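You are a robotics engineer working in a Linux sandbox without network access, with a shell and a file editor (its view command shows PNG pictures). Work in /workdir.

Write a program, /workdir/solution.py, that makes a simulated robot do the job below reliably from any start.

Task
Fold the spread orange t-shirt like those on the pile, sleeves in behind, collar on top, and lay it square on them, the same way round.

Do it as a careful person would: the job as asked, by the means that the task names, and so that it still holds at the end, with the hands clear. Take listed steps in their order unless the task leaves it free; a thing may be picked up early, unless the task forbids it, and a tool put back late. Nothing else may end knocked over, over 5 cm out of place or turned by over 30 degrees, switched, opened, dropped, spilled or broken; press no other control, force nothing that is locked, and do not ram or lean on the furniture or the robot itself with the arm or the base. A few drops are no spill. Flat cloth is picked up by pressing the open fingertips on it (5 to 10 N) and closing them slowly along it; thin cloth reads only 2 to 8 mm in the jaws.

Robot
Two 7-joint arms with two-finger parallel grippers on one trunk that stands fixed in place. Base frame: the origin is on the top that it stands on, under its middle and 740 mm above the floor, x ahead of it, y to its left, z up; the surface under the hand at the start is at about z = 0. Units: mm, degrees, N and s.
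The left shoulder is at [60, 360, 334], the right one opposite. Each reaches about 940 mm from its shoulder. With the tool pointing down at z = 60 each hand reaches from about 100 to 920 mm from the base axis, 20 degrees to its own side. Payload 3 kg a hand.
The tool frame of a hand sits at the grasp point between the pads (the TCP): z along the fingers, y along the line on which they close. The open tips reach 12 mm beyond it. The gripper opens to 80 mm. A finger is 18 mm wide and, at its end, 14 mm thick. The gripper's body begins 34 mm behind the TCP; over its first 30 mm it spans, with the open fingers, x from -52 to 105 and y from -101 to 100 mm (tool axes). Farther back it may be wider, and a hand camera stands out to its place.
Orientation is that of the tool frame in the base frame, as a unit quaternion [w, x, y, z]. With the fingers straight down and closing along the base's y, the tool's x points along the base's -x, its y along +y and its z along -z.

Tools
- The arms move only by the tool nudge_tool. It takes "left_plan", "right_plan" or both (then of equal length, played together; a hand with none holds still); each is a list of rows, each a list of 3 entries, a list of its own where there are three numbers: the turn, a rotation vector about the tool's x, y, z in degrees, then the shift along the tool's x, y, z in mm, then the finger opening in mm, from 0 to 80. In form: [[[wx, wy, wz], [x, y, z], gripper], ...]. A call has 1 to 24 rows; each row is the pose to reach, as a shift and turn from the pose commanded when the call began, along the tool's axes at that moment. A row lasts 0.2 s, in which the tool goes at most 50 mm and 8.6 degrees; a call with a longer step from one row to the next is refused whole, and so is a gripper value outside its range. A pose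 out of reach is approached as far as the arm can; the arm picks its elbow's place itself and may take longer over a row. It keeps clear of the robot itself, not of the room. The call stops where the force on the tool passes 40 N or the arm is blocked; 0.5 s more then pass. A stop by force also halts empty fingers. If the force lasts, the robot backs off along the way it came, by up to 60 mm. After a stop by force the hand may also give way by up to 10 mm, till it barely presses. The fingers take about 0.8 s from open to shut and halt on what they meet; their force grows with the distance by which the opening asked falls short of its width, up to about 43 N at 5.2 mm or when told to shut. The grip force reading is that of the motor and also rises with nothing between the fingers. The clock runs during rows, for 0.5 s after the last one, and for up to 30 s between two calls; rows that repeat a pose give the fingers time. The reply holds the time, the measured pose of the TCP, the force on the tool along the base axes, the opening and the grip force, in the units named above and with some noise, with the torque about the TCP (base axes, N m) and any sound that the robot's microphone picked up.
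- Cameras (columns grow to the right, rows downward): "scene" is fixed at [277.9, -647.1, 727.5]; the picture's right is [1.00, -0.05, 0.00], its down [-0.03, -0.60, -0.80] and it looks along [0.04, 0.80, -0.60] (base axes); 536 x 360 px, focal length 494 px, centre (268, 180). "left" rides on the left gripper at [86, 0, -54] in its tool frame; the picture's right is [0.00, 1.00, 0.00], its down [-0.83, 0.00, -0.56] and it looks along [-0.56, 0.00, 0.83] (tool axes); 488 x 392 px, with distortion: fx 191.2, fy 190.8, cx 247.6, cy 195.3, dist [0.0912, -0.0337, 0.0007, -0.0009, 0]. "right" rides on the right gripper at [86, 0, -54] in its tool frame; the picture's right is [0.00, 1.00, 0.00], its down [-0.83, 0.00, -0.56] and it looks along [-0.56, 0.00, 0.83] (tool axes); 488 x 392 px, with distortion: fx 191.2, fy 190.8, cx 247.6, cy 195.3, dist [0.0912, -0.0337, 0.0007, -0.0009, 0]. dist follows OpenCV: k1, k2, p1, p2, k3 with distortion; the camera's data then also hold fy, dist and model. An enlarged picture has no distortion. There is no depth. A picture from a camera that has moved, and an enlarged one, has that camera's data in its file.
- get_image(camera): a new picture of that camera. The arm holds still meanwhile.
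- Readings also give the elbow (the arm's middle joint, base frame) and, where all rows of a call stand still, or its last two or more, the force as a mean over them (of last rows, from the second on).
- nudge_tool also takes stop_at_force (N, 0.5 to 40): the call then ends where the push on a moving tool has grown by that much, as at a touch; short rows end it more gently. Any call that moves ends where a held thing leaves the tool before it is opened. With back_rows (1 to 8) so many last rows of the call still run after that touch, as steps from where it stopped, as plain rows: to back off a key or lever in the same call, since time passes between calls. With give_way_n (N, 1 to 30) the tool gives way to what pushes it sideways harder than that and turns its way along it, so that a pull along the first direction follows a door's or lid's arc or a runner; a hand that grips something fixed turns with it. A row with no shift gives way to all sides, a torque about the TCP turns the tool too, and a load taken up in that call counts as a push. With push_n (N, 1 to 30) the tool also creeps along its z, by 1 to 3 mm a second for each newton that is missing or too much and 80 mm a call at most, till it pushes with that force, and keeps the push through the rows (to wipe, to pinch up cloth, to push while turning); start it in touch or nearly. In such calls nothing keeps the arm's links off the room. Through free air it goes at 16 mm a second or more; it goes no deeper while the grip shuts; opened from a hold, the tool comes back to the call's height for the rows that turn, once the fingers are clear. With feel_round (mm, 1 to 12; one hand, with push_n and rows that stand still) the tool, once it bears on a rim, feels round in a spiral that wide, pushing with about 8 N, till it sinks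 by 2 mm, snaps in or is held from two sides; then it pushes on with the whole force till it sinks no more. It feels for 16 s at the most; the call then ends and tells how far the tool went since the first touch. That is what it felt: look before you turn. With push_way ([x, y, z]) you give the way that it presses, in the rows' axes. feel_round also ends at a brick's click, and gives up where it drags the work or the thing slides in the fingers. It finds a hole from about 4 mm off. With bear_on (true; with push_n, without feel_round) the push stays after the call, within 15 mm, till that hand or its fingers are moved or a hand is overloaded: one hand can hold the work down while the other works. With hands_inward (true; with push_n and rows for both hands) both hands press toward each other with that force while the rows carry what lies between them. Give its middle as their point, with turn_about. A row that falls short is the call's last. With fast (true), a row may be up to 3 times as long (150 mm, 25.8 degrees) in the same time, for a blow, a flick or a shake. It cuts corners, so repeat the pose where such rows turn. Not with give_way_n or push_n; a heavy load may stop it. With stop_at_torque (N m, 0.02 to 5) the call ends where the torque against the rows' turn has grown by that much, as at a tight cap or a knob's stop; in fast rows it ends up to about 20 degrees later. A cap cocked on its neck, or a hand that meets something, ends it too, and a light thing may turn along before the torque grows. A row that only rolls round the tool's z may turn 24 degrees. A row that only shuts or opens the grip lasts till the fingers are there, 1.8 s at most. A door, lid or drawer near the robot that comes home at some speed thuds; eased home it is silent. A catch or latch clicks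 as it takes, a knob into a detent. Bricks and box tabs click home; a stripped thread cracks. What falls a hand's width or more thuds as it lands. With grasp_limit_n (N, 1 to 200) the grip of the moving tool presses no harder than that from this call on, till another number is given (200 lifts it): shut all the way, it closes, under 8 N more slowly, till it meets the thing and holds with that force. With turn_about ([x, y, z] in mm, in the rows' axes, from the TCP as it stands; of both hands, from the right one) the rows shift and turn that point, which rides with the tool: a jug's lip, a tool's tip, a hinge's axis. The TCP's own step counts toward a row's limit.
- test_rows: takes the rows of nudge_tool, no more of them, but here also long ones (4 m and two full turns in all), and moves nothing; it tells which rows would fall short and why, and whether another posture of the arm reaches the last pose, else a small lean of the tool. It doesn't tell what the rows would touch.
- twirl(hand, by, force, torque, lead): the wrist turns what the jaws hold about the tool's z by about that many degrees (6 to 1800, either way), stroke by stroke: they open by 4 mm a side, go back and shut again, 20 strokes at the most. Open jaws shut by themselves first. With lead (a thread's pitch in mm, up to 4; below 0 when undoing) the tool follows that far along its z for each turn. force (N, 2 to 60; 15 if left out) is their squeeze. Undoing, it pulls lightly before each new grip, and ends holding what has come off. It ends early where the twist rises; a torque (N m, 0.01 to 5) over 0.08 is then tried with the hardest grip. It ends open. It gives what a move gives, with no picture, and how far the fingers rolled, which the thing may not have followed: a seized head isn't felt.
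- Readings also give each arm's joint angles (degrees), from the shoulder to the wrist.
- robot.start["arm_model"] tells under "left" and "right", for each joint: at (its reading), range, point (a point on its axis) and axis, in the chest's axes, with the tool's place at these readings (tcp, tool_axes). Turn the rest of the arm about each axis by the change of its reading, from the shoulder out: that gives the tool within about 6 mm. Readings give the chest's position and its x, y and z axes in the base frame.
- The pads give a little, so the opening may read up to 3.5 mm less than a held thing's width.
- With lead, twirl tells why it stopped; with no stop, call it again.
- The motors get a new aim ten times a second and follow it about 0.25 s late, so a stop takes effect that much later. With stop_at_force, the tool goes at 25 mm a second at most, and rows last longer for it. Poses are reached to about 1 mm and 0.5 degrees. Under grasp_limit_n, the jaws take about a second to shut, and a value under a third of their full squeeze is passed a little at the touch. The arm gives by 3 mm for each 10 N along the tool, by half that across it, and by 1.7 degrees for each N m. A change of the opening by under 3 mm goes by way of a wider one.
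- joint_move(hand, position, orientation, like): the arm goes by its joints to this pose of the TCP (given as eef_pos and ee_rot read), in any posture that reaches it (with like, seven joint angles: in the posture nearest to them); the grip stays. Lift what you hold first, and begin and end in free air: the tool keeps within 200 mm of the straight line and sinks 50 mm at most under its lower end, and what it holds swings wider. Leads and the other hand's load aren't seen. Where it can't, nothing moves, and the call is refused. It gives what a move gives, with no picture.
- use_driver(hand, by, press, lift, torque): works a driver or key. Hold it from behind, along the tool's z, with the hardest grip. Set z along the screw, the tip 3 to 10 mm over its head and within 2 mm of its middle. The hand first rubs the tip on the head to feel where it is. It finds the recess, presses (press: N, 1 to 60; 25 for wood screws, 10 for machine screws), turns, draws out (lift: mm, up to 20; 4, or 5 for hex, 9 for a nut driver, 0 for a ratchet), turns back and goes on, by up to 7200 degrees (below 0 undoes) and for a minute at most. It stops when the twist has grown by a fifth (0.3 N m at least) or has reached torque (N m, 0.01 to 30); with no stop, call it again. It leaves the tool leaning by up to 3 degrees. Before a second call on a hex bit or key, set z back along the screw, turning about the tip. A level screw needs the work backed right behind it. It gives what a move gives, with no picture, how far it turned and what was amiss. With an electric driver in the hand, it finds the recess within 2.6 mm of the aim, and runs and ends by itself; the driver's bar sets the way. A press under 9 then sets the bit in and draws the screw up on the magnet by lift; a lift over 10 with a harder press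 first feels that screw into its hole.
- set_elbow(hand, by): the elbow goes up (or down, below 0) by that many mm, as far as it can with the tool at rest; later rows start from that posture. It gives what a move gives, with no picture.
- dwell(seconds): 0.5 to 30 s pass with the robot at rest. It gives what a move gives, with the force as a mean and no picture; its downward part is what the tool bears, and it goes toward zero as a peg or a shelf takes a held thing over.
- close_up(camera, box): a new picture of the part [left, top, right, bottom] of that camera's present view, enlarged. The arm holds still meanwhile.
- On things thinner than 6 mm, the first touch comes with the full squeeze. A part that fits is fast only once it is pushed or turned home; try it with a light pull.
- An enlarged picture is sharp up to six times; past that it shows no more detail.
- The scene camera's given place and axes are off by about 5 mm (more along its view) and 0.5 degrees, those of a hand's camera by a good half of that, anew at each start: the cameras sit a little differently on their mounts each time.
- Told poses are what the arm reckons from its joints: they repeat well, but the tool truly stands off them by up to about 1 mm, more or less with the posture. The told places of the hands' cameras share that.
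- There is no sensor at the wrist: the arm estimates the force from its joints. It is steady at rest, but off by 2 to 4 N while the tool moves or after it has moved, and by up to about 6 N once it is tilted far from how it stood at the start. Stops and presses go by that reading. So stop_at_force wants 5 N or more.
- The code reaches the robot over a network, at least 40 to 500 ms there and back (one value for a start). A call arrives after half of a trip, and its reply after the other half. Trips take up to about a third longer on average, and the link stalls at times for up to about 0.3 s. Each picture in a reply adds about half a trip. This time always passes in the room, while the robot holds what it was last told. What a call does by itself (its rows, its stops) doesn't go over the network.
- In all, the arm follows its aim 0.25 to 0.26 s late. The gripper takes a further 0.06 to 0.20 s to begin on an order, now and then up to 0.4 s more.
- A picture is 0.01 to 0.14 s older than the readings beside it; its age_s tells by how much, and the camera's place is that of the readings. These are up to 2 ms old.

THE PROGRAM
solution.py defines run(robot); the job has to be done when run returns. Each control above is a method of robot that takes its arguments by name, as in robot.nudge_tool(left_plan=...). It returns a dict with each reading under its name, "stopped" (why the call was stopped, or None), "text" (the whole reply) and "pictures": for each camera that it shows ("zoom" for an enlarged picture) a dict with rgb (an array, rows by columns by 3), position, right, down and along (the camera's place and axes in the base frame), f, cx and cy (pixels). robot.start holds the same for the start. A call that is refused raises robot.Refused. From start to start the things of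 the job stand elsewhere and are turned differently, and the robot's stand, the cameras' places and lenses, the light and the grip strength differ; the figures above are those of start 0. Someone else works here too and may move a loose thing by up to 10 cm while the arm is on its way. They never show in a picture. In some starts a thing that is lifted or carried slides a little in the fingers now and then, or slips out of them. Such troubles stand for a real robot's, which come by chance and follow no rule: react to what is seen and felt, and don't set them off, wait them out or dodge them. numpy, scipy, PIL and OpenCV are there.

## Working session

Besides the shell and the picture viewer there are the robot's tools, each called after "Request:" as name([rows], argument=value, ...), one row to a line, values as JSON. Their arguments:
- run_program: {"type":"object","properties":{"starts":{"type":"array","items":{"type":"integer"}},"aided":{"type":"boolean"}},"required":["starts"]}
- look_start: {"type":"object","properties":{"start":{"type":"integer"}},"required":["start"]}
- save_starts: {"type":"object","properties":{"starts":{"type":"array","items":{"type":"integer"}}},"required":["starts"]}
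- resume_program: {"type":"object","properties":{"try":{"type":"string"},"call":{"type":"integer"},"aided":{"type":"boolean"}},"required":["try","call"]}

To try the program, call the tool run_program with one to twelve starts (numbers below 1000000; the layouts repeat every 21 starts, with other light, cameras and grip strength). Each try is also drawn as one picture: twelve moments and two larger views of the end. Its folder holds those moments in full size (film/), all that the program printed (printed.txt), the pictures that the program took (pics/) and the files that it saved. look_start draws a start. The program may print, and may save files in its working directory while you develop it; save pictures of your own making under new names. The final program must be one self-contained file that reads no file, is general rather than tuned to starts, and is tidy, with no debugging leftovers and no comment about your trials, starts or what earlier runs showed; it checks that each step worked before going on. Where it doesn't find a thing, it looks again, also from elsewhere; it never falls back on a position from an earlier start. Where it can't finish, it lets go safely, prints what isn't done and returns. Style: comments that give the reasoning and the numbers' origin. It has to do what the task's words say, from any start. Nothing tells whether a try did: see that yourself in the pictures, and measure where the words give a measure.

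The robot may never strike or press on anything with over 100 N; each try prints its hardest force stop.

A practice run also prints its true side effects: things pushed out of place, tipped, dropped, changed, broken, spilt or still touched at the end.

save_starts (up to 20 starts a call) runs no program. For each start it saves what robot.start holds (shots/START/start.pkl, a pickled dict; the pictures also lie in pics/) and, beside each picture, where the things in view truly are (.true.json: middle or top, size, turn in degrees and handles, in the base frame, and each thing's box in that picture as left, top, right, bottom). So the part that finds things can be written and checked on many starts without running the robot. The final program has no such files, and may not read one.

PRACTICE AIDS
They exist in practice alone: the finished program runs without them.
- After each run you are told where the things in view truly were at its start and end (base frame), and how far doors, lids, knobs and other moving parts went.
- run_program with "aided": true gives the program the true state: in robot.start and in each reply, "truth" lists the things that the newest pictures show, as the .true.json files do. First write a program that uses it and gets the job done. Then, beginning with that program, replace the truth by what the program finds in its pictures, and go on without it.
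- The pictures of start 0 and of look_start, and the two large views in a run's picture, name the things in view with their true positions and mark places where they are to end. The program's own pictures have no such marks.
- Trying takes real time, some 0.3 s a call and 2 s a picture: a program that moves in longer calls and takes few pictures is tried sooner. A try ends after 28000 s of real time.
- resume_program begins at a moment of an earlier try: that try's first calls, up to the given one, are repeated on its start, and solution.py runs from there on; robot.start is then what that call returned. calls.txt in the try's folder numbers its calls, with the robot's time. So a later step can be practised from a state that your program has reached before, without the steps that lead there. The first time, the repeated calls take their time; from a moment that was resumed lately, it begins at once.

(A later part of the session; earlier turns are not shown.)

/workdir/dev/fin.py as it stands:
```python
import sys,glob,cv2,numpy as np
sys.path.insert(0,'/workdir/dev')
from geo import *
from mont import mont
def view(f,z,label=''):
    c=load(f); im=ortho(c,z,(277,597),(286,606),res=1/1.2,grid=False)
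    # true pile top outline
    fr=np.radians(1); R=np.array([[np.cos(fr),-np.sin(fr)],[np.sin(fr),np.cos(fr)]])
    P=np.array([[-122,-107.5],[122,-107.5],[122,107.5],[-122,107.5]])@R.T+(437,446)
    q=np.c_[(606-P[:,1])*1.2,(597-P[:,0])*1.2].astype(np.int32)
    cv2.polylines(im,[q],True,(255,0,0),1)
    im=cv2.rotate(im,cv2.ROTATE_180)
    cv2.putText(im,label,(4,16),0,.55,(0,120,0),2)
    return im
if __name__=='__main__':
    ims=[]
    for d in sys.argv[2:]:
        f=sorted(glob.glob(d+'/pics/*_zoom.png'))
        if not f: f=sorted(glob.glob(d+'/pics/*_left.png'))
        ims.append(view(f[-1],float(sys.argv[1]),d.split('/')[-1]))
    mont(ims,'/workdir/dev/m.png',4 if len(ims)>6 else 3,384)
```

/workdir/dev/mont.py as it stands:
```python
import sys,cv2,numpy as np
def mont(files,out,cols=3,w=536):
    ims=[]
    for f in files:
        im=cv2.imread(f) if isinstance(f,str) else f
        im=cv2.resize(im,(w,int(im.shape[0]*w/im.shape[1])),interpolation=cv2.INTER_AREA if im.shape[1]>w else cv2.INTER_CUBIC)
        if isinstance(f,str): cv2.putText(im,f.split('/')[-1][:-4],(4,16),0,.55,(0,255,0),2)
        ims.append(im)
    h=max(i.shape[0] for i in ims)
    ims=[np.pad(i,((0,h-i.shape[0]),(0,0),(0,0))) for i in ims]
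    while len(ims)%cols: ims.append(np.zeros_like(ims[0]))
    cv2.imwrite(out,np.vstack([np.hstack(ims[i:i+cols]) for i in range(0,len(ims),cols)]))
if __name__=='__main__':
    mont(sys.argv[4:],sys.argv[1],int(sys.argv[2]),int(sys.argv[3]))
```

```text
[69] rows=3 P t=132.0 real=1207  | [354, -20, 19] F4.1 w75.8 g0.0 J[-87, -34, 151, 142, 24, 1, 45] | [485, -19, 19] F6.9 w75.7 g0.0 J[11, 42, 25, 110, -5, 50, -144]
[70] rows=1 P t=134.9 real=1304  | [354, -21, 19] F7.0 w6.5 g31.7 J[-88, -34, 151, 142, 24, 0, 45] | [484, -19, 19] F6.9 w8.7 g36.0 J[11, 42, 25, 110, -5, 50, -144]
[71] rows=12  t=137.9 real=1404  | [353, -20, 300] F0.5 w6.5 g31.8 J[-5, -27, 60, 142, 14, 43, 45] | [485, -19, 298] F-1.3 w8.7 g36.1 J[3, 16, 34, 105, 6, 82, -144]
[72] rows=20  t=142.6 real=1520  | [325, 513, 304] F1.4 w6.3 g30.8 J[-19, -38, -18, 156, 4, 69, -123] | [329, 382, 302] F-1.7 w8.2 g34.1 J[53, 36, 20, 81, -4, 43, -21]
[73]   truth left [326.0, 449.0, 202.0] 317.0 [[332.0, 402.0, 64.0], [338.0, 489.0, 69.0], [346.0, 446.0, 141.0], [310.0, 490.0, 170.0]] [301.0, 444.0, 94.0]
# pile drift [ 2. -6.]
# lean 36
[79] rows=19  t=148.0 real=1657  | [526, 516, 69] F3.5 w6.3 g31.2 J[-7, 23, -14, 132, 36, 38, -140] | [527, 385, 70] F0.7 w8.3 g34.4 J[45, 81, 27, 40, -1, 34, -47]
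[80]   truth scene [452.0, 451.0, 57.0] 88.0 [[335.0, 398.0, 46.0], [348.0, 490.0, 46.0], [406.0, 446.0, 47.0], [407.0, 484.0, 66.0]] [342.0, 447.0, 45.0]
[81] rows=1  t=149.5 real=1688  | [527, 516, 68] F2.0 w50.2 g0.2 J[-7, 23, -14, 132, 36, 38, -140] | [528, 384, 69] F-1.0 w50.2 g0.0 J[45, 82, 27, 39, -1, 34, -47]
[82] rows=2  t=150.8 real=1700  | [532, 515, 138] F1.6 w50.2 g0.0 J[-5, 14, -16, 133, 29, 44, -133] | [534, 384, 138] F-1.9 w50.2 g0.0 J[42, 72, 27, 48, -2, 35, -45]
[83] rows=16  t=154.7 real=1704  | [504, 450, 342] F1.6 w80.1 g0.1 J[1, -6, -11, 121, -4, 82, -8] | [478, -260, 281] F-1.0 w80.1 g0.0 J[28, -17, -14, 145, -5, 52, 17]
[84]   truth left [452.0, 451.0, 57.0] 84.0 [[334.0, 399.0, 46.0], [347.0, 489.0, 47.0], [405.0, 446.0, 47.0], [404.0, 484.0, 66.0]] [339.0, 446.0, 44.0]
# final a -8.0 233.0 l -108.0 108.0 yaw -177.6 [195. 193. 196. 199. 203. 209. 211. 214. 214.] logo [74. -6.] pile's [83.  7.]
The shirt lies folded on the pile.
[85]   truth left [452.0, 451.0, 57.0] 84.0 [[334.0, 399.0, 46.0], [347.0, 489.0, 47.0], [405.0, 446.0, 47.0], [404.0, 484.0, 66.0]] [339.0, 446.0, 44.0]
[86]   truth scene [452.0, 451.0, 57.0] 84.0 [[334.0, 399.0, 46.0], [347.0, 489.0, 47.0], [405.0, 446.0, 47.0], [404.0, 484.0, 66.0]] [339.0, 446.0, 44.0]

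start 319: the program ran to its end; ended at 268 s after 139 calls; force stops 0; side effects: none; picture: runs/018_start319/film.png
truly, at the start (base frame, mm): spread orange t-shirt middle [319.0, -55.0, 2.0], its own corners (two of the hem, then the upper outer ends) [[50.0, 112.0, 2.0], [70.0, -252.0, 3.0], [461.0, -322.0, 3.0], [430.0, 226.0, 3.0]], the middle of its top edge [543.0, -43.0, 2.0], 100% lying open; folded orange t-shirt middle [437.0, 446.0, 31.0], turned 91.0 degrees; folded orange t-shirt middle [440.0, 442.0, 10.0], turned 89.0 degrees
truly, at the end (base frame, mm): spread orange t-shirt middle [419.0, -25.0, 6.0], its own corners (two of the hem, then the upper outer ends) [[470.0, 234.0, 2.0], [387.0, 229.0, 1.0], [476.0, -153.0, 1.0], [376.0, -153.0, 5.0]], the middle of its top edge [418.0, -246.0, 2.0], 56% lying open
, 66, 34, 14] | [480, -17, 130] F1.7 w75.9 g0.1 J[-30, 74, 80, 109, -55, 83, -109]
[127]   truth left [419.0, -25.0, 6.0] 21.0 [[470.0, 234.0, 2.0], [387.0, 229.0, 1.0], [476.0, -153.0, 1.0], [376.0, -153.0, 5.0]] [418.0, -246.0, 2.0]
Setback: the shirt has been moved.
[128] rows=1  t=249.9 real=1228  | [358, -19, 130] F0.2 w75.7 g0.2 J[-40, -50, 105, 142, 66, 34, 14] | [480, -17, 130] F1.0 w75.9 g0.1 J[-30, 74, 80, 109, -55, 83, -109]
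[129] rows=13  t=253.1 real=1232  | [411, 136, 209] F-0.7 w79.8 g0.0 J[-36, -42, 75, 152, 53, 46, -3] | [442, -24, 339] F0.0 w80.0 g0.1 J[-52, 43, 106, 124, -42, 74, -14]
[130] rows=12  t=256.2 real=1236  | [460, 280, 280] F-0.1 w79.8 g0.1 J[-49, -38, 58, 146, 36, 62, -17] | [405, -31, 532] F0.2 w80.0 g0.1 J[-58, 19, 110, 93, -4, 105, 54]
[131]   truth right [419.0, -25.0, 6.0] 21.0 [[470.0, 234.0, 2.0], [387.0, 229.0, 1.0], [476.0, -153.0, 1.0], [376.0, -153.0, 5.0]] [418.0, -246.0, 2.0]
# shirt False False 494 long, hem [416.3 238.2] yaw -89.5 [211. 206. 204. 204. 204. 203. 206. 211. 212.] logo [328.  -3.]
[132] rows=8  t=258.7 real=1240  | [504, 447, 342] F1.3 w79.8 g0.1 J[-74, -13, 61, 121, 6, 83, -17] | [481, -259, 279] F1.5 w80.0 g0.0 J[-93, 46, 112, 141, -45, 68, 48]
[133]   truth left [419.0, -25.0, 6.0] 21.0 [[470.0, 234.0, 2.0], [387.0, 229.0, 1.0], [476.0, -153.0, 1.0], [376.0, -153.0, 5.0]] [418.0, -246.0, 2.0]
# pile: 237 x 208 mm, 37 high, middle [438.9 447.3], yaw -179.5
[134] rows=14  t=262.4 real=1246  | [463, 292, 284] F0.0 w75.7 g0.0 J[-51, -37, 58, 145, 35, 64, -18] | [526, -32, 298] F1.4 w75.9 g0.0 J[-40, 51, 93, 112, -53, 79, -33]
[135] rows=14  t=266.0 real=1251  | [358, -20, 130] F-0.2 w75.7 g0.0 J[-41, -49, 105, 142, 65, 34, 15] | [480, -18, 130] F1.6 w75.9 g0.1 J[-31, 78, 82, 109, -58, 86, -108]
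[136]   truth left [419.0, -25.0, 6.0] 21.0 [[470.0, 234.0, 2.0], [387.0, 229.0, 1.0], [476.0, -153.0, 1.0], [376.0, -153.0, 5.0]] [418.0, -246.0, 2.0]
Setback: the shirt has been moved.
[137] rows=1  t=267.1 real=1254  | [359, -19, 131] F0.1 w75.7 g0.0 J[-41, -49, 105, 142, 65, 34, 15] | [480, -18, 130] F1.8 w75.9 g0.0 J[-31, 78, 82, 109, -58, 86, -108]
Not done: the shirt is not halved and not on the pile.
[138]   truth left [419.0, -25.0, 6.0] 21.0 [[470.0, 234.0, 2.0], [387.0, 229.0, 1.0], [476.0, -153.0, 1.0], [376.0, -153.0, 5.0]] [418.0, -246.0, 2.0]
[139]   truth scene [419.0, -25.0, 6.0] 21.0 [[470.0, 234.0, 2.0], [387.0, 229.0, 1.0], [476.0, -153.0, 1.0], [376.0, -153.0, 5.0]] [418.0, -246.0, 2.0]

start 320: the program ran to its end; ended at 149 s after 85 calls; force stops 0; side effects: none; picture: runs/018_start320/film.png
truly, at the start (base frame, mm): spread orange t-shirt middle [366.0, -11.0, 2.0], its own corners (two of the hem, then the upper outer ends) [[80.0, 128.0, 2.0], [139.0, -232.0, 3.0], [535.0, -261.0, 3.0], [447.0, 281.0, 3.0]], the middle of its top edge [587.0, 25.0, 2.0], 100% lying open; folded orange t-shirt middle [437.0, 446.0, 31.0], turned 91.0 degrees; folded orange t-shirt middle [440.0, 442.0, 10.0], turned 89.0 degrees
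truly, at the end (base frame, mm): spread orange t-shirt middle [456.0, 449.0, 57.0], its own corners (two of the hem, then the upper outer ends) [[342.0, 370.0, 47.0], [351.0, 494.0, 45.0], [416.0, 441.0, 46.0], [421.0, 498.0, 60.0]], the middle of its top edge [337.0, 438.0, 44.0], 26% lying open; folded orange t-shirt middle [437.0, 446.0, 31.0], turned 91.0 degrees; folded orange t-shirt middle [440.0, 442.0, 10.0], turned 89.0 degrees
0 g0.1 J[12, 42, 24, 111, -4, 51, -144]
[67] rows=3 P t=124.1 real=1177  | [362, -19, 19] F3.5 w76.0 g0.0 J[-63, -50, 133, 135, 77, 15, 7] | [480, -19, 19] F6.6 w76.0 g0.1 J[12, 42, 24, 111, -4, 50, -144]
[68] rows=3 P t=125.3 real=1201  | [362, -20, 19] F5.9 w76.0 g0.1 J[-63, -50, 133, 135, 77, 15, 7] | [480, -19, 19] F6.9 w76.0 g0.0 J[12, 42, 24, 111, -4, 50, -144]
[69] rows=1 P t=127.9 real=1293  | [363, -19, 19] F5.5 w7.0 g31.4 J[-63, -50, 133, 135, 77, 15, 8] | [479, -18, 19] F7.2 w7.0 g32.1 J[12, 42, 24, 111, -4, 50, -144]
[70] rows=13  t=131.8 real=1425  | [361, -19, 309] F-0.6 w7.0 g30.2 J[-21, -48, 72, 140, 41, 50, 25] | [478, -20, 308] F1.1 w7.0 g32.1 J[4, 14, 33, 105, 7, 83, -145]
[71] rows=20  t=136.4 real=1528  | [322, 503, 313] F-0.2 w6.6 g29.1 J[-16, -40, -21, 156, 4, 72, -121] | [326, 386, 312] F1.1 w6.6 g30.5 J[53, 36, 21, 79, -4, 44, -21]
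[72]   truth left [324.0, 445.0, 213.0] 330.0 [[332.0, 374.0, 67.0], [323.0, 485.0, 81.0], [347.0, 438.0, 153.0], [314.0, 492.0, 190.0]] [312.0, 432.0, 104.0]
# pile drift [0. 2.]
# lean 36
[78] rows=20  t=141.7 real=1650  | [524, 509, 77] F0.0 w6.6 g29.6 J[-3, 22, -18, 132, 40, 42, -143] | [527, 389, 77] F2.5 w6.6 g30.3 J[46, 82, 27, 37, -2, 36, -46]
[79]   truth scene [455.0, 450.0, 57.0] 99.0 [[344.0, 370.0, 47.0], [352.0, 494.0, 46.0], [416.0, 441.0, 46.0], [422.0, 498.0, 60.0]] [338.0, 438.0, 44.0]
[80] rows=1  t=143.1 real=1678  | [524, 509, 76] F-0.2 w49.5 g0.1 J[-3, 22, -18, 132, 40, 42, -143] | [527, 390, 77] F2.4 w49.5 g0.2 J[46, 83, 27, 36, -2, 36, -46]
[81] rows=2  t=144.1 real=1690  | [531, 509, 146] F-0.5 w49.5 g0.0 J[-1, 13, -21, 132, 32, 48, -136] | [533, 389, 145] F0.9 w49.5 g0.0 J[44, 73, 27, 44, -2, 38, -45]
[82] rows=16  t=148.2 real=1698  | [504, 447, 343] F0.9 w79.6 g0.0 J[4, -6, -13, 121, -4, 83, -8] | [479, -259, 282] F-1.5 w79.6 g0.1 J[25, -17, -11, 144, -4, 52, 17]
[83]   truth left [456.0, 449.0, 57.0] 88.0 [[342.0, 370.0, 47.0], [351.0, 494.0, 45.0], [416.0, 441.0, 46.0], [421.0, 498.0, 60.0]] [337.0, 438.0, 44.0]
# final a -11.0 237.0 l -108.0 112.0 yaw -176.6 [198. 197. 199. 203. 206. 211. 217. 215. 219.] logo [73. -3.] pile's [80.  9.]
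The shirt lies folded on the pile.
[84]   truth left [456.0, 449.0, 57.0] 88.0 [[342.0, 370.0, 47.0], [351.0, 494.0, 45.0], [416.0, 441.0, 46.0], [421.0, 498.0, 60.0]] [337.0, 438.0, 44.0]
[85]   truth scene [456.0, 449.0, 57.0] 88.0 [[342.0, 370.0, 47.0], [351.0, 494.0, 45.0], [416.0, 441.0, 46.0], [421.0, 498.0, 60.0]] [337.0, 438.0, 44.0]

start 321: the program ran to its end; ended at 271 s after 139 calls; force stops 0; side effects: none; picture: runs/018_start321/film.png
truly, at the start (base frame, mm): spread orange t-shirt middle [311.0, -55.0, 2.0], its own corners (two of the hem, then the upper outer ends) [[57.0, 135.0, 2.0], [46.0, -229.0, 3.0], [429.0, -334.0, 3.0], [446.0, 215.0, 3.0]], the middle of its top edge [535.0, -62.0, 2.0], 100% lying open; folded orange t-shirt middle [437.0, 446.0, 31.0], turned 91.0 degrees; folded orange t-shirt middle [440.0, 442.0, 10.0], turned 89.0 degrees
truly, at the end (base frame, mm): spread orange t-shirt middle [422.0, -26.0, 6.0], its own corners (two of the hem, then the upper outer ends) [[458.0, 228.0, 2.0], [388.0, 232.0, 1.0], [476.0, -153.0, 1.0], [374.0, -153.0, 5.0]], the middle of its top edge [416.0, -246.0, 2.0], 54% lying open
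23, 18] | [474, -21, 129] F-1.0 w75.8 g0.1 J[-32, 74, 80, 111, -54, 82, -108]
[127]   truth left [422.0, -26.0, 6.0] 25.0 [[458.0, 228.0, 2.0], [388.0, 232.0, 1.0], [476.0, -153.0, 1.0], [374.0, -153.0, 5.0]] [416.0, -246.0, 2.0]
Setback: the shirt has been moved.
[128] rows=1  t=253.2 real=1194  | [367, -20, 132] F0.5 w75.8 g0.0 J[-42, -47, 108, 143, 62, 23, 18] | [474, -21, 129] F-1.3 w75.8 g0.1 J[-32, 74, 80, 111, -54, 82, -108]
[129] rows=13  t=256.4 real=1197  | [414, 136, 209] F0.0 w79.8 g0.1 J[-33, -37, 74, 154, 49, 38, 0] | [438, -25, 339] F-0.2 w79.8 g0.2 J[-53, 42, 107, 125, -41, 73, -14]
[130] rows=12  t=259.5 real=1201  | [460, 280, 281] F-0.8 w79.8 g0.0 J[-44, -34, 54, 147, 32, 60, -13] | [406, -30, 532] F-1.9 w79.8 g0.1 J[-59, 18, 110, 93, -3, 104, 53]
[131]   truth right [422.0, -26.0, 6.0] 25.0 [[458.0, 228.0, 2.0], [388.0, 232.0, 1.0], [476.0, -153.0, 1.0], [374.0, -153.0, 5.0]] [416.0, -246.0, 2.0]
# shirt False False 495 long, hem [419.5 236. ] yaw -90.0 [196. 200. 200. 201. 201. 202. 205. 210. 209.] logo [327.  -2.]
[132] rows=8  t=262.7 real=1206  | [504, 447, 341] F0.3 w79.8 g0.0 J[-66, -10, 54, 122, 4, 82, -16] | [480, -259, 279] F-1.2 w79.8 g0.1 J[-94, 44, 112, 141, -44, 67, 47]
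[133]   truth left [422.0, -26.0, 6.0] 25.0 [[458.0, 228.0, 2.0], [388.0, 232.0, 1.0], [476.0, -153.0, 1.0], [374.0, -153.0, 5.0]] [416.0, -246.0, 2.0]
# pile: 235 x 206 mm, 39 high, middle [439.5 448.5], yaw -180.0
[134] rows=14  t=266.3 real=1211  | [463, 291, 284] F-0.5 w75.8 g0.1 J[-47, -34, 54, 146, 31, 61, -14] | [527, -36, 299] F-1.0 w75.8 g0.1 J[-41, 50, 93, 113, -52, 78, -34]
[135] rows=14  t=269.9 real=1216  | [365, -21, 131] F0.1 w75.8 g0.0 J[-42, -47, 108, 143, 62, 24, 19] | [474, -21, 130] F-1.8 w75.8 g0.1 J[-32, 76, 82, 111, -57, 84, -107]
[136]   truth left [422.0, -26.0, 6.0] 25.0 [[458.0, 228.0, 2.0], [388.0, 232.0, 1.0], [476.0, -153.0, 1.0], [374.0, -153.0, 5.0]] [416.0, -246.0, 2.0]
Setback: the shirt has been moved.
[137] rows=1  t=270.9 real=1219  | [366, -21, 131] F0.0 w75.8 g0.1 J[-42, -47, 108, 143, 62, 24, 18] | [474, -20, 130] F-2.3 w75.8 g0.1 J[-32, 76, 82, 111, -57, 84, -107]
Not done: the shirt is not halved and not on the pile.
[138]   truth left [422.0, -26.0, 6.0] 25.0 [[458.0, 228.0, 2.0], [388.0, 232.0, 1.0], [476.0, -153.0, 1.0], [374.0, -153.0, 5.0]] [416.0, -246.0, 2.0]
[139]   truth scene [422.0, -26.0, 6.0] 25.0 [[458.0, 228.0, 2.0], [388.0, 232.0, 1.0], [476.0, -153.0, 1.0], [374.0, -153.0, 5.0]] [416.0, -246.0, 2.0]

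start 322: the program ran to its end; ended at 179 s after 81 calls; force stops 0; side effects: none; picture: runs/018_start322/film.png
truly, at the start (base frame, mm): spread orange t-shirt middle [366.0, -12.0, 2.0], its own corners (two of the hem, then the upper outer ends) [[98.0, 158.0, 2.0], [115.0, -206.0, 3.0], [506.0, -280.0, 3.0], [480.0, 268.0, 3.0]], the middle of its top edge [590.0, -1.0, 2.0], 100% lying open
truly, at the end (base frame, mm): spread orange t-shirt middle [450.0, 448.0, 59.0], its own corners (two of the hem, then the upper outer ends) [[369.0, 422.0, 44.0], [333.0, 492.0, 48.0], [417.0, 448.0, 75.0], [392.0, 448.0, 63.0]], the middle of its top edge [338.0, 443.0, 45.0], 25% lying open; folded orange t-shirt middle [437.0, 446.0, 31.0], turned 91.0 degrees; folded orange t-shirt middle [440.0, 442.0, 10.0], turned 89.0 degrees
76.0 g0.0 J[8, 44, 28, 109, -8, 51, -142]
[67] rows=3 P t=150.6 real=1227  | [345, -20, 19] F2.1 w75.6 g0.0 J[-58, -51, 128, 136, 79, 26, 6] | [494, -19, 18] F7.6 w76.0 g0.2 J[8, 44, 27, 109, -9, 51, -141]
[68] rows=3 P t=152.1 real=1263  | [345, -20, 18] F5.8 w75.6 g0.0 J[-58, -52, 128, 135, 79, 26, 6] | [494, -20, 18] F7.8 w76.0 g0.2 J[8, 44, 27, 109, -9, 50, -141]
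[69] rows=1 P t=154.8 real=1333  | [345, -20, 18] F6.1 w7.3 g25.6 J[-58, -51, 128, 135, 79, 25, 6] | [494, -20, 19] F8.5 w7.8 g22.9 J[8, 44, 27, 109, -9, 51, -141]
[70] rows=12  t=158.2 real=1437  | [346, -20, 306] F0.6 w7.2 g25.9 J[-19, -51, 72, 141, 43, 51, 25] | [495, -21, 305] F-0.3 w7.5 g21.4 J[-1, 22, 38, 97, 5, 90, -143]
[71] rows=20  t=163.8 real=1562  | [322, 523, 311] F-0.8 w7.0 g24.4 J[-44, -34, 2, 153, 18, 76, -138] | [324, 374, 307] F0.0 w7.2 g20.8 J[51, 32, 22, 90, 2, 31, -25]
[72]   truth left [323.0, 448.0, 210.0] 327.0 [[351.0, 427.0, 77.0], [325.0, 491.0, 70.0], [311.0, 454.0, 178.0], [301.0, 464.0, 159.0]] [287.0, 452.0, 101.0]
# pile drift [ 6. -4.]
# lean 31
[74] rows=19  t=170.1 real=1690  | [521, 528, 72] F0.4 w7.0 g24.6 J[-34, 22, 10, 132, 25, 38, -136] | [524, 376, 74] F0.3 w7.3 g20.7 J[46, 77, 22, 43, 0, 37, -44]
[75]   truth scene [450.0, 448.0, 60.0] 92.0 [[371.0, 421.0, 45.0], [334.0, 492.0, 49.0], [419.0, 448.0, 76.0], [393.0, 448.0, 66.0]] [340.0, 443.0, 44.0]
[76] rows=1  t=172.0 real=1712  | [521, 528, 72] F-0.5 w50.3 g0.0 J[-34, 22, 10, 132, 25, 38, -136] | [524, 375, 73] F-1.0 w50.1 g0.0 J[46, 78, 22, 43, 0, 37, -44]
[77] rows=2  t=173.2 real=1720  | [527, 527, 144] F-0.5 w50.4 g0.1 J[-34, 13, 10, 132, 23, 46, -132] | [529, 377, 143] F-0.5 w50.2 g0.2 J[45, 70, 22, 47, -1, 41, -42]
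[78] rows=15  t=177.3 real=1724  | [502, 451, 342] F1.7 w80.0 g0.0 J[-28, -6, 18, 122, -2, 82, -11] | [482, -260, 279] F-0.9 w80.0 g0.0 J[28, -16, -15, 144, -5, 51, 17]
[79]   truth left [450.0, 448.0, 59.0] 89.0 [[369.0, 422.0, 44.0], [333.0, 492.0, 48.0], [417.0, 448.0, 75.0], [392.0, 448.0, 63.0]] [338.0, 443.0, 45.0]
# final a -2.0 236.0 l -107.0 113.0 yaw -175.4 [201. 195. 197. 202. 212. 215. 218. 215. 211.] logo [79. -7.] pile's [86. 12.]
The shirt lies folded on the pile.
[80]   truth left [450.0, 448.0, 59.0] 89.0 [[369.0, 422.0, 44.0], [333.0, 492.0, 48.0], [417.0, 448.0, 75.0], [392.0, 448.0, 63.0]] [338.0, 443.0, 45.0]
[81]   truth scene [450.0, 448.0, 59.0] 89.0 [[369.0, 422.0, 44.0], [333.0, 492.0, 48.0], [417.0, 448.0, 75.0], [392.0, 448.0, 63.0]] [338.0, 443.0, 45.0]

start 323: the program ran to its end; ended at 289 s after 139 calls; force stops 0; side effects: none; picture: runs/018_start323/film.png
truly, at the start (base frame, mm): spread orange t-shirt middle [307.0, -22.0, 2.0], its own corners (two of the hem, then the upper outer ends) [[49.0, 162.0, 2.0], [46.0, -203.0, 3.0], [432.0, -297.0, 3.0], [436.0, 251.0, 3.0]], the middle of its top edge [531.0, -24.0, 2.0], 100% lying open; folded orange t-shirt middle [437.0, 446.0, 31.0], turned 91.0 degrees; folded orange t-shirt middle [440.0, 442.0, 10.0], turned 89.0 degrees
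truly, at the end (base frame, mm): spread orange t-shirt middle [420.0, -26.0, 6.0], its own corners (two of the hem, then the upper outer ends) [[464.0, 229.0, 2.0], [389.0, 230.0, 1.0], [483.0, -148.0, 1.0], [376.0, -153.0, 5.0]], the middle of its top edge [411.0, -246.0, 2.0], 54% lying open
] | [486, -19, 130] F0.4 w76.1 g0.0 J[-110, -33, 142, 110, 34, 70, -168]
[127]   truth left [420.0, -26.0, 6.0] 21.0 [[464.0, 229.0, 2.0], [389.0, 230.0, 1.0], [483.0, -148.0, 1.0], [376.0, -153.0, 5.0]] [411.0, -246.0, 2.0]
Setback: the shirt has been moved.
[128] rows=1  t=269.2 real=1276  | [353, -21, 130] F0.4 w76.1 g0.2 J[-40, -48, 105, 142, 64, 33, 16] | [486, -19, 130] F0.5 w76.1 g0.1 J[-110, -33, 142, 110, 34, 70, -168]
[129] rows=13  t=272.6 real=1281  | [408, 136, 207] F0.1 w79.9 g0.2 J[-35, -40, 75, 153, 52, 45, -2] | [444, -24, 339] F-1.5 w79.9 g0.1 J[-90, 12, 133, 127, -8, 59, -39]
[130] rows=12  t=275.8 real=1284  | [460, 281, 280] F-1.4 w79.9 g0.1 J[-48, -37, 56, 147, 35, 61, -16] | [406, -30, 532] F-0.9 w79.9 g0.1 J[-92, 6, 134, 92, 8, 106, 43]
[131]   truth right [420.0, -26.0, 6.0] 21.0 [[464.0, 229.0, 2.0], [389.0, 230.0, 1.0], [483.0, -148.0, 1.0], [376.0, -153.0, 5.0]] [411.0, -246.0, 2.0]
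# shirt False False 494 long, hem [418.1 237.6] yaw -89.7 [202. 202. 200. 201. 201. 201. 203. 205. 203.] logo [327.  -6.]
[132] rows=8  t=278.6 real=1288  | [503, 448, 342] F-0.2 w79.9 g0.1 J[-71, -11, 58, 121, 5, 83, -16] | [479, -260, 280] F0.9 w79.9 g0.0 J[-113, 26, 128, 144, -25, 56, 33]
[133]   truth left [420.0, -26.0, 6.0] 21.0 [[464.0, 229.0, 2.0], [389.0, 230.0, 1.0], [483.0, -148.0, 1.0], [376.0, -153.0, 5.0]] [411.0, -246.0, 2.0]
# pile: 237 x 208 mm, 40 high, middle [437.9 447.5], yaw -179.4
[134] rows=14  t=282.8 real=1292  | [463, 291, 284] F-0.8 w76.1 g0.1 J[-49, -36, 56, 145, 33, 62, -16] | [525, -34, 298] F-1.4 w76.1 g0.1 J[-80, -13, 112, 117, 14, 59, -78]
[135] rows=14  t=286.3 real=1296  | [351, -19, 128] F0.9 w76.1 g0.1 J[-40, -48, 105, 142, 64, 34, 16] | [486, -19, 130] F-2.2 w76.1 g0.0 J[-111, -33, 142, 110, 34, 70, -167]
[136]   truth left [420.0, -26.0, 6.0] 21.0 [[464.0, 229.0, 2.0], [389.0, 230.0, 1.0], [483.0, -148.0, 1.0], [376.0, -153.0, 5.0]] [411.0, -246.0, 2.0]
Setback: the shirt has been moved.
[137] rows=1  t=287.8 real=1298  | [352, -18, 129] F1.7 w76.1 g0.0 J[-40, -48, 105, 142, 64, 33, 15] | [486, -18, 130] F-2.2 w76.1 g0.1 J[-111, -33, 142, 110, 34, 70, -167]
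Not done: the shirt is not halved and not on the pile.
[138]   truth left [420.0, -26.0, 6.0] 21.0 [[464.0, 229.0, 2.0], [389.0, 230.0, 1.0], [483.0, -148.0, 1.0], [376.0, -153.0, 5.0]] [411.0, -246.0, 2.0]
[139]   truth scene [420.0, -26.0, 6.0] 21.0 [[464.0, 229.0, 2.0], [389.0, 230.0, 1.0], [483.0, -148.0, 1.0], [376.0, -153.0, 5.0]] [411.0, -246.0, 2.0]

start 324: the program ran to its end; ended at 152 s after 80 calls; force stops 0; side effects: none; picture: runs/018_start324/film.png
truly, at the start (base frame, mm): spread orange t-shirt middle [302.0, -63.0, 2.0], its own corners (two of the hem, then the upper outer ends) [[60.0, 143.0, 2.0], [27.0, -220.0, 3.0], [403.0, -348.0, 3.0], [454.0, 199.0, 3.0]], the middle of its top edge [525.0, -84.0, 2.0], 100% lying open; folded orange t-shirt middle [437.0, 446.0, 31.0], turned 91.0 degrees
truly, at the end (base frame, mm): spread orange t-shirt middle [340.0, 436.0, 73.0], its own corners (two of the hem, then the upper outer ends) [[346.0, 316.0, 2.0], [350.0, 488.0, 48.0], [361.0, 423.0, 47.0], [324.0, 476.0, 54.0]], the middle of its top edge [330.0, 429.0, 43.0], 18% lying open; folded orange t-shirt middle [415.0, 445.0, 31.0], turned 90.0 degrees; folded orange t-shirt middle [419.0, 442.0, 10.0], turned 88.0 degrees; grey drum roller middle [255.0, 786.0, 30.0], turned 90.0 degrees; grey drum roller middle [255.0, 854.0, 30.0], turned 90.0 degrees; grey drum roller middle [105.0, 822.0, 30.0], turned 90.0 degrees
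-35, 299] F0.9 w80.0 g0.1 J[11, 6, 25, 117, -3, 58, -66]
[63] rows=14  t=124.4 real=1055  | [342, -22, 131] F1.0 w79.6 g0.0 J[-40, -46, 104, 142, 63, 37, 16] | [495, -21, 131] F0.0 w80.0 g0.1 J[3, 31, 34, 111, -4, 61, -143]
[64]   truth left [420.0, -26.0, 7.0] 22.0 [[462.0, 238.0, 2.0], [390.0, 227.0, 1.0], [427.0, -150.0, 10.0], [352.0, -140.0, 5.0]] [432.0, -248.0, 2.0]
[65] rows=3  t=125.9 real=1064  | [343, -22, 22] F0.6 w79.6 g0.0 J[-58, -51, 127, 136, 77, 26, 8] | [495, -20, 22] F1.0 w80.0 g0.0 J[7, 44, 29, 109, -10, 52, -141]
[66] rows=3 P t=127.1 real=1083  | [343, -22, 20] F2.6 w79.6 g0.1 J[-58, -51, 128, 135, 78, 26, 8] | [493, -20, 20] F4.3 w80.0 g0.1 J[7, 44, 29, 109, -10, 51, -141]
[67] rows=3 P t=128.3 real=1108  | [343, -22, 18] F6.6 w79.6 g0.0 J[-58, -51, 128, 135, 78, 26, 7] | [493, -20, 19] F7.1 w80.0 g0.0 J[7, 44, 29, 109, -10, 51, -141]
[68] rows=1 P t=133.9 real=1274  | [344, -22, 18] F8.0 w7.4 g16.6 J[-58, -52, 128, 135, 78, 26, 8] | [492, -20, 19] F7.4 w7.8 g16.7 J[7, 44, 29, 109, -10, 51, -141]
[69] rows=12  t=137.0 real=1378  | [343, -22, 288] F-0.3 w7.4 g17.1 J[-21, -46, 73, 139, 43, 55, 25] | [493, -20, 287] F-0.3 w7.8 g15.9 J[-2, 18, 40, 105, 3, 80, -143]
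[70] rows=20  t=141.6 real=1494  | [326, 520, 290] F1.1 w7.4 g16.8 J[-27, -37, -10, 158, 6, 66, -127] | [326, 369, 290] F0.9 w7.4 g14.9 J[50, 35, 23, 85, -7, 42, -19]
[71]   truth left [326.0, 440.0, 194.0] 309.0 [[332.0, 333.0, 53.0], [331.0, 482.0, 63.0], [320.0, 433.0, 149.0], [313.0, 493.0, 160.0]] [303.0, 425.0, 84.0]
# pile drift [  4. -14.]
# lean 32
[76] rows=20  t=146.9 real=1624  | [530, 523, 63] F15.8 w7.4 g17.3 J[-17, 23, -3, 133, 25, 31, -132] | [532, 374, 64] F12.7 w7.4 g16.1 J[44, 81, 27, 40, -5, 37, -44]
Setback: a hand fell short of its place.
[77] rows=18  t=151.1 real=1731  | [339, 519, 244] F-1.5 w7.4 g16.4 J[-27, -30, -8, 161, 9, 56, -128] | [341, 368, 241] F0.5 w7.4 g14.8 J[50, 39, 22, 86, -8, 36, -20]
[78] rows=1  t=152.1 real=1742  | [339, 519, 244] F-0.7 w30.4 g0.1 J[-27, -30, -8, 161, 9, 56, -128] | [340, 368, 241] F1.1 w30.4 g0.0 J[50, 39, 22, 86, -8, 36, -20]
Not done: the shirt is not halved and not on the pile (a hand fell short of its place).
[79]   truth left [340.0, 436.0, 73.0] 145.0 [[346.0, 316.0, 2.0], [350.0, 488.0, 48.0], [361.0, 423.0, 47.0], [324.0, 476.0, 54.0]] [330.0, 429.0, 43.0]
[80]   truth scene [340.0, 436.0, 73.0] 145.0 [[346.0, 316.0, 2.0], [350.0, 488.0, 48.0], [361.0, 423.0, 47.0], [324.0, 476.0, 54.0]] [330.0, 429.0, 43.0]

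start 325: the program ran to its end; ended at 162 s after 83 calls; force stops 0; side effects: none; picture: runs/018_start325/film.png
truly, at the start (base frame, mm): spread orange t-shirt middle [343.0, -13.0, 2.0], its own corners (two of the hem, then the upper outer ends) [[75.0, 157.0, 2.0], [93.0, -207.0, 3.0], [483.0, -280.0, 3.0], [456.0, 268.0, 3.0]], the middle of its top edge [567.0, -2.0, 2.0], 100% lying open; folded orange t-shirt middle [437.0, 446.0, 31.0], turned 91.0 degrees
truly, at the end (base frame, mm): spread orange t-shirt middle [453.0, 460.0, 60.0], its own corners (two of the hem, then the upper outer ends) [[382.0, 394.0, 44.0], [363.0, 556.0, 11.0], [424.0, 447.0, 46.0], [414.0, 425.0, 47.0]], the middle of its top edge [340.0, 467.0, 43.0], 26% lying open; folded orange t-shirt middle [437.0, 446.0, 31.0], turned 91.0 degrees; folded orange t-shirt middle [440.0, 442.0, 10.0], turned 89.0 degrees
9 g0.1 J[9, 44, 27, 108, -7, 52, -143]
[67] rows=3 P t=132.5 real=1089  | [345, -22, 19] F3.6 w75.6 g0.2 J[-59, -51, 132, 136, 78, 15, 10] | [492, -18, 18] F2.1 w75.9 g0.0 J[9, 44, 27, 108, -7, 52, -143]
[68] rows=3 P t=133.8 real=1119  | [345, -22, 19] F6.8 w75.6 g0.2 J[-59, -51, 132, 136, 78, 15, 10] | [492, -18, 17] F5.2 w75.9 g0.2 J[9, 44, 27, 108, -8, 52, -143]
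[69] rows=1 P t=139.6 real=1286  | [346, -22, 18] F8.0 w8.2 g7.9 J[-59, -51, 132, 136, 77, 16, 10] | [491, -18, 17] F9.1 w4.3 g43.3 J[9, 44, 27, 109, -8, 52, -143]
[70] rows=13  t=143.0 real=1372  | [346, -20, 311] F-1.5 w8.2 g7.4 J[-18, -49, 70, 140, 40, 52, 27] | [493, -20, 311] F-0.2 w4.3 g43.3 J[0, 17, 37, 102, 4, 84, -144]
[71] rows=20  t=147.7 real=1469  | [324, 521, 315] F-0.3 w7.9 g7.7 J[-29, -35, -11, 153, 10, 74, -131] | [324, 374, 314] F-1.3 w4.0 g42.5 J[51, 34, 23, 83, -5, 43, -19]
[72]   truth left [325.0, 457.0, 218.0] 333.0 [[351.0, 398.0, 82.0], [322.0, 544.0, 72.0], [349.0, 443.0, 166.0], [329.0, 429.0, 162.0]] [291.0, 465.0, 106.0]
# pile drift [-2.  2.]
# lean 30
[76] rows=19  t=153.5 real=1585  | [524, 521, 78] F1.1 w7.9 g7.2 J[-19, 21, -3, 131, 31, 40, -139] | [526, 376, 80] F-0.9 w4.3 g43.4 J[45, 77, 24, 43, -5, 38, -41]
[77]   truth scene [455.0, 460.0, 62.0] 102.0 [[383.0, 394.0, 49.0], [360.0, 557.0, 15.0], [424.0, 447.0, 46.0], [415.0, 425.0, 47.0]] [341.0, 467.0, 43.0]
[78] rows=1  t=155.2 real=1611  | [524, 521, 78] F1.2 w50.2 g0.1 J[-19, 21, -3, 132, 31, 40, -139] | [527, 375, 80] F-0.3 w49.8 g0.1 J[45, 77, 24, 43, -5, 38, -41]
[79] rows=2  t=156.3 real=1627  | [531, 522, 150] F-0.6 w50.2 g0.1 J[-19, 12, -5, 131, 26, 48, -133] | [533, 374, 150] F-0.5 w49.8 g0.1 J[44, 70, 24, 46, -5, 43, -40]
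[80] rows=15  t=161.0 real=1635  | [504, 448, 342] F0.3 w79.9 g0.1 J[-13, -6, 3, 122, -3, 82, -9] | [477, -259, 281] F1.1 w79.9 g0.0 J[23, -17, -9, 145, -3, 52, 16]
[81]   truth left [453.0, 460.0, 60.0] 90.0 [[382.0, 394.0, 44.0], [363.0, 556.0, 11.0], [424.0, 447.0, 46.0], [414.0, 425.0, 47.0]] [340.0, 467.0, 43.0]
# final a -7.0 230.0 l -126.0 113.0 yaw -183.6 [201. 203. 203. 212. 218. 229. 233. 227. 225.] logo [77. -8.] pile's [80.  9.]
The shirt lies folded on the pile.
[82]   truth left [453.0, 460.0, 60.0] 90.0 [[382.0, 394.0, 44.0], [363.0, 556.0, 11.0], [424.0, 447.0, 46.0], [414.0, 425.0, 47.0]] [340.0, 467.0, 43.0]
[83]   truth scene [453.0, 460.0, 60.0] 90.0 [[382.0, 394.0, 44.0], [363.0, 556.0, 11.0], [424.0, 447.0, 46.0], [414.0, 425.0, 47.0]] [340.0, 467.0, 43.0]

start 326: the program ran to its end; ended at 146 s after 80 calls; force stops 0; side effects: none; picture: runs/018_start326/film.png
truly, at the start (base frame, mm): spread orange t-shirt middle [295.0, -31.0, 2.0], its own corners (two of the hem, then the upper outer ends) [[40.0, 157.0, 2.0], [31.0, -207.0, 3.0], [415.0, -309.0, 3.0], [428.0, 240.0, 3.0]], the middle of its top edge [519.0, -37.0, 2.0], 100% lying open; folded orange t-shirt middle [437.0, 446.0, 31.0], turned 91.0 degrees; folded orange t-shirt middle [440.0, 442.0, 10.0], turned 89.0 degrees
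truly, at the end (base frame, mm): spread orange t-shirt middle [454.0, 449.0, 56.0], its own corners (two of the hem, then the upper outer ends) [[358.0, 397.0, 46.0], [352.0, 510.0, 47.0], [396.0, 488.0, 74.0], [392.0, 455.0, 51.0]], the middle of its top edge [335.0, 448.0, 43.0], 27% lying open; folded orange t-shirt middle [437.0, 446.0, 31.0], turned 91.0 degrees; folded orange t-shirt middle [440.0, 442.0, 10.0], turned 89.0 degrees
7.0, -146.0, 8.0]] [422.0, -245.0, 2.0]
[65] rows=3  t=121.9 real=941  | [336, -22, 21] F-1.4 w75.7 g0.0 J[-57, -51, 128, 136, 78, 25, 8] | [504, -20, 22] F0.7 w75.8 g0.0 J[9, 44, 26, 107, -8, 53, -143]
[66] rows=3 P t=123.1 real=961  | [338, -22, 18] F5.2 w75.7 g0.1 J[-58, -51, 128, 136, 78, 25, 8] | [503, -20, 19] F6.5 w75.8 g0.0 J[9, 44, 26, 107, -8, 52, -143]
[67] rows=1 P t=125.8 real=1031  | [339, -22, 18] F7.6 w6.6 g22.1 J[-58, -51, 128, 136, 79, 25, 7] | [503, -19, 19] F6.5 w7.5 g21.1 J[9, 44, 26, 107, -8, 52, -143]
[68] rows=12  t=128.8 real=1099  | [337, -22, 300] F-3.1 w6.6 g21.3 J[-20, -47, 71, 139, 42, 57, 26] | [501, -19, 300] F-0.7 w7.1 g20.9 J[2, 18, 36, 102, 3, 82, -144]
[69] rows=20  t=133.5 real=1232  | [324, 530, 303] F-2.7 w6.5 g20.6 J[-13, -40, -24, 156, -4, 68, -118] | [326, 364, 304] F-1.3 w7.0 g19.5 J[50, 33, 23, 86, -5, 42, -21]
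[70]   truth left [325.0, 446.0, 201.0] 318.0 [[353.0, 400.0, 70.0], [336.0, 501.0, 66.0], [303.0, 487.0, 163.0], [312.0, 456.0, 151.0]] [300.0, 444.0, 90.0]
# pile drift [ 2. -4.]
# lean 26
[73] rows=19  t=138.5 real=1399  | [528, 533, 70] F-2.1 w6.5 g20.4 J[1, 24, -22, 132, 37, 36, -141] | [529, 366, 70] F0.0 w7.0 g19.3 J[47, 80, 22, 38, -5, 44, -40]
[74]   truth scene [456.0, 449.0, 56.0] 86.0 [[358.0, 397.0, 47.0], [353.0, 510.0, 47.0], [401.0, 489.0, 74.0], [393.0, 454.0, 54.0]] [338.0, 447.0, 43.0]
[75] rows=1  t=139.9 real=1432  | [527, 533, 70] F-2.5 w50.3 g0.0 J[1, 24, -22, 132, 37, 36, -141] | [530, 366, 70] F-1.3 w50.3 g0.0 J[47, 80, 22, 38, -5, 44, -40]
[76] rows=2  t=140.9 real=1452  | [531, 533, 139] F-3.1 w50.3 g0.1 J[3, 14, -26, 132, 28, 42, -132] | [533, 367, 138] F-2.2 w50.3 g0.1 J[46, 72, 22, 42, -5, 48, -39]
[77] rows=15  t=144.8 real=1463  | [505, 449, 342] F-2.3 w80.1 g0.0 J[11, -6, -21, 121, -5, 82, -8] | [480, -260, 276] F-0.5 w80.1 g0.1 J[22, -16, -9, 145, -2, 51, 15]
[78]   truth left [454.0, 449.0, 56.0] 86.0 [[358.0, 397.0, 46.0], [352.0, 510.0, 47.0], [396.0, 488.0, 74.0], [392.0, 455.0, 51.0]] [335.0, 448.0, 43.0]
# final a -11.0 238.0 l -118.0 119.0 yaw -179.4 [208. 202. 209. 214. 220. 227. 231. 234. 235.] logo [81. -1.] pile's [81.  9.]
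The shirt lies folded on the pile.
[79]   truth left [454.0, 449.0, 56.0] 86.0 [[358.0, 397.0, 46.0], [352.0, 510.0, 47.0], [396.0, 488.0, 74.0], [392.0, 455.0, 51.0]] [335.0, 448.0, 43.0]
[80]   truth scene [454.0, 449.0, 56.0] 86.0 [[358.0, 397.0, 46.0], [352.0, 510.0, 47.0], [396.0, 488.0, 74.0], [392.0, 455.0, 51.0]] [335.0, 448.0, 43.0]
```

```bash
cd /workdir; python3 dev/fin.py 55 runs/018_start{315,316,317,318,320,322,325,326}; for s in 315 316 317 318 319 320 321 322 323 324 325 326; do echo == $s $(grep -h VARIANT runs/018_start$s/printed.txt); grep -E "^# (heights|pile:)" runs/018_start$s/printed.txt | head -2 | cut -c1-130;  grep -E "^# shirt False False" runs/018_start$s/printed.txt | head -1;  grep Setback runs/018_start$s/printed.txt | head -2; done
```

```text
== 315 VARIANT 0 {'TAPER': 10}
# heights [34.2 34.8]
# pile: 239 x 208 mm, 34 high, middle [438.8 446.6], yaw -179.6
# shirt False False 486 long, hem [130.5 -48.3] yaw 0.8 [198. 198. 198. 196. 194. 190. 187. 188. 187.] logo [328.  -1.]
Setback: the shirt has been moved.
== 316 VARIANT 1 {'TAPER': 16}
# heights [27.4 27.5]
# pile: 237 x 207 mm, 27 high, middle [439.3 448.1], yaw -178.9
# shirt False False 500 long, hem [132.4 -50.4] yaw -0.6 [206. 203. 198. 195. 192. 189. 186. 183. 178.] logo [331.  -2.]
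== 317 VARIANT 2 {'GAP': 134, 'LEANS': (17, 24)}
# heights [36.9 38.7]
# pile: 237 x 207 mm, 38 high, middle [438.  447.4], yaw -179.3
# shirt False False 492 long, hem [136.7 -47.5] yaw 0.5 [201. 205. 206. 206. 207. 207. 209. 214. 213.] logo [327.  -4.]
== 318 VARIANT 3 {'GAP': 134, 'LEANS': (17, 24), 'TAPER': 10}
# heights [31.6 35.9]
# pile: 236 x 206 mm, 34 high, middle [439.6 448.3], yaw -179.2
# shirt False False 485 long, hem [131.7 -48.1] yaw 0.5 [195. 194. 192. 191. 190. 189. 186. 185. 184.] logo [321.  -3.]
== 319 VARIANT 4 {'GAP': 120, 'LEANS': (17, 24)}
# heights [36.9 37.7]
# pile: 237 x 207 mm, 37 high, middle [438.9 446.9], yaw -179.4
# shirt False False 491 long, hem [133. -48.] yaw -0.0 [210. 206. 204. 205. 204. 205. 206. 210. 210.] logo [327.  -3.]
Setback: the shirt has been moved.
Setback: the shirt has been moved.
== 320 VARIANT 5 {'GAP': 120, 'LEANS': (20, 24), 'TAPER': 10}
# heights [41.4 42.7]
# pile: 237 x 208 mm, 42 high, middle [437.2 447.2], yaw -179.0
# shirt False False 491 long, hem [128.6 -46. ] yaw -0.3 [205. 200. 199. 197. 195. 193. 190. 191. 190.] logo [326.  -3.]
== 321 VARIANT 6 {'GAP': 108, 'LEANS': (24, 24)}
# heights [39.4 38.5]
# pile: 235 x 206 mm, 39 high, middle [439.7 448.7], yaw -179.6
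# shirt False False 495 long, hem [130.6 -55.6] yaw 1.1 [196. 199. 200. 200. 200. 201. 203. 208. 207.] logo [329.  -3.]
Setback: the shirt has been moved.
Setback: the shirt has been moved.
== 322 VARIANT 7 {'EXTRA': 8, 'TAPER': 10}
# heights [39.1 39.2]
# pile: 234 x 206 mm, 39 high, middle [435.4 450.5], yaw -179.4
# shirt False False 490 long, hem [129.4 -39.4] yaw -0.4 [200. 203. 203. 202. 200. 196. 194. 193. 191.] logo [325.  -2.]
== 323 VARIANT 8 {'GAP': 134, 'LEANS': (17, 24), 'EXTRA': 8, 'TAPER': 6}
# heights [37.6 42.7]
# pile: 237 x 207 mm, 40 high, middle [438.  447.9], yaw -179.3
# shirt False False 491 long, hem [129.7 -40.4] yaw 1.2 [199. 199. 201. 200. 201. 200. 201. 205. 201.] logo [326.  -7.]
Setback: the shirt has been moved.
Setback: the shirt has been moved.
== 324 VARIANT 9 {'TAPER': 10, 'NARROW': 4, 'BITE': 80}
# heights [28.3 16.1]
# pile: 240 x 210 mm, 22 high, middle [440.6 445.3], yaw -179.2
# shirt False False 488 long, hem [129.9 -44.6] yaw -1.3 [196. 194. 191. 189. 187. 184. 182. 182. 180.] logo [329.   2.]
Setback: a hand fell short of its place.
== 325 VARIANT 10 {'LEANS': (20, 24), 'TAPER': 10}
# heights [45.7 46.1]
# pile: 236 x 207 mm, 46 high, middle [438.2 447.7], yaw -179.6
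# shirt False False 488 long, hem [136.5 -39.5] yaw -0.3 [198. 200. 202. 205. 205. 202. 195. 193. 189.] logo [326.  -2.]
== 326 VARIANT 11 {'GAP': 168, 'TAPER': 10}
# heights [34.9 35.3]
# pile: 238 x 209 mm, 35 high, middle [438.5 448.9], yaw -179.3
# shirt False False 487 long, hem [131.4 -45.8] yaw 0.5 [204. 203. 200. 197. 195. 192. 192. 193. 190.] logo [326.  -2.]
```

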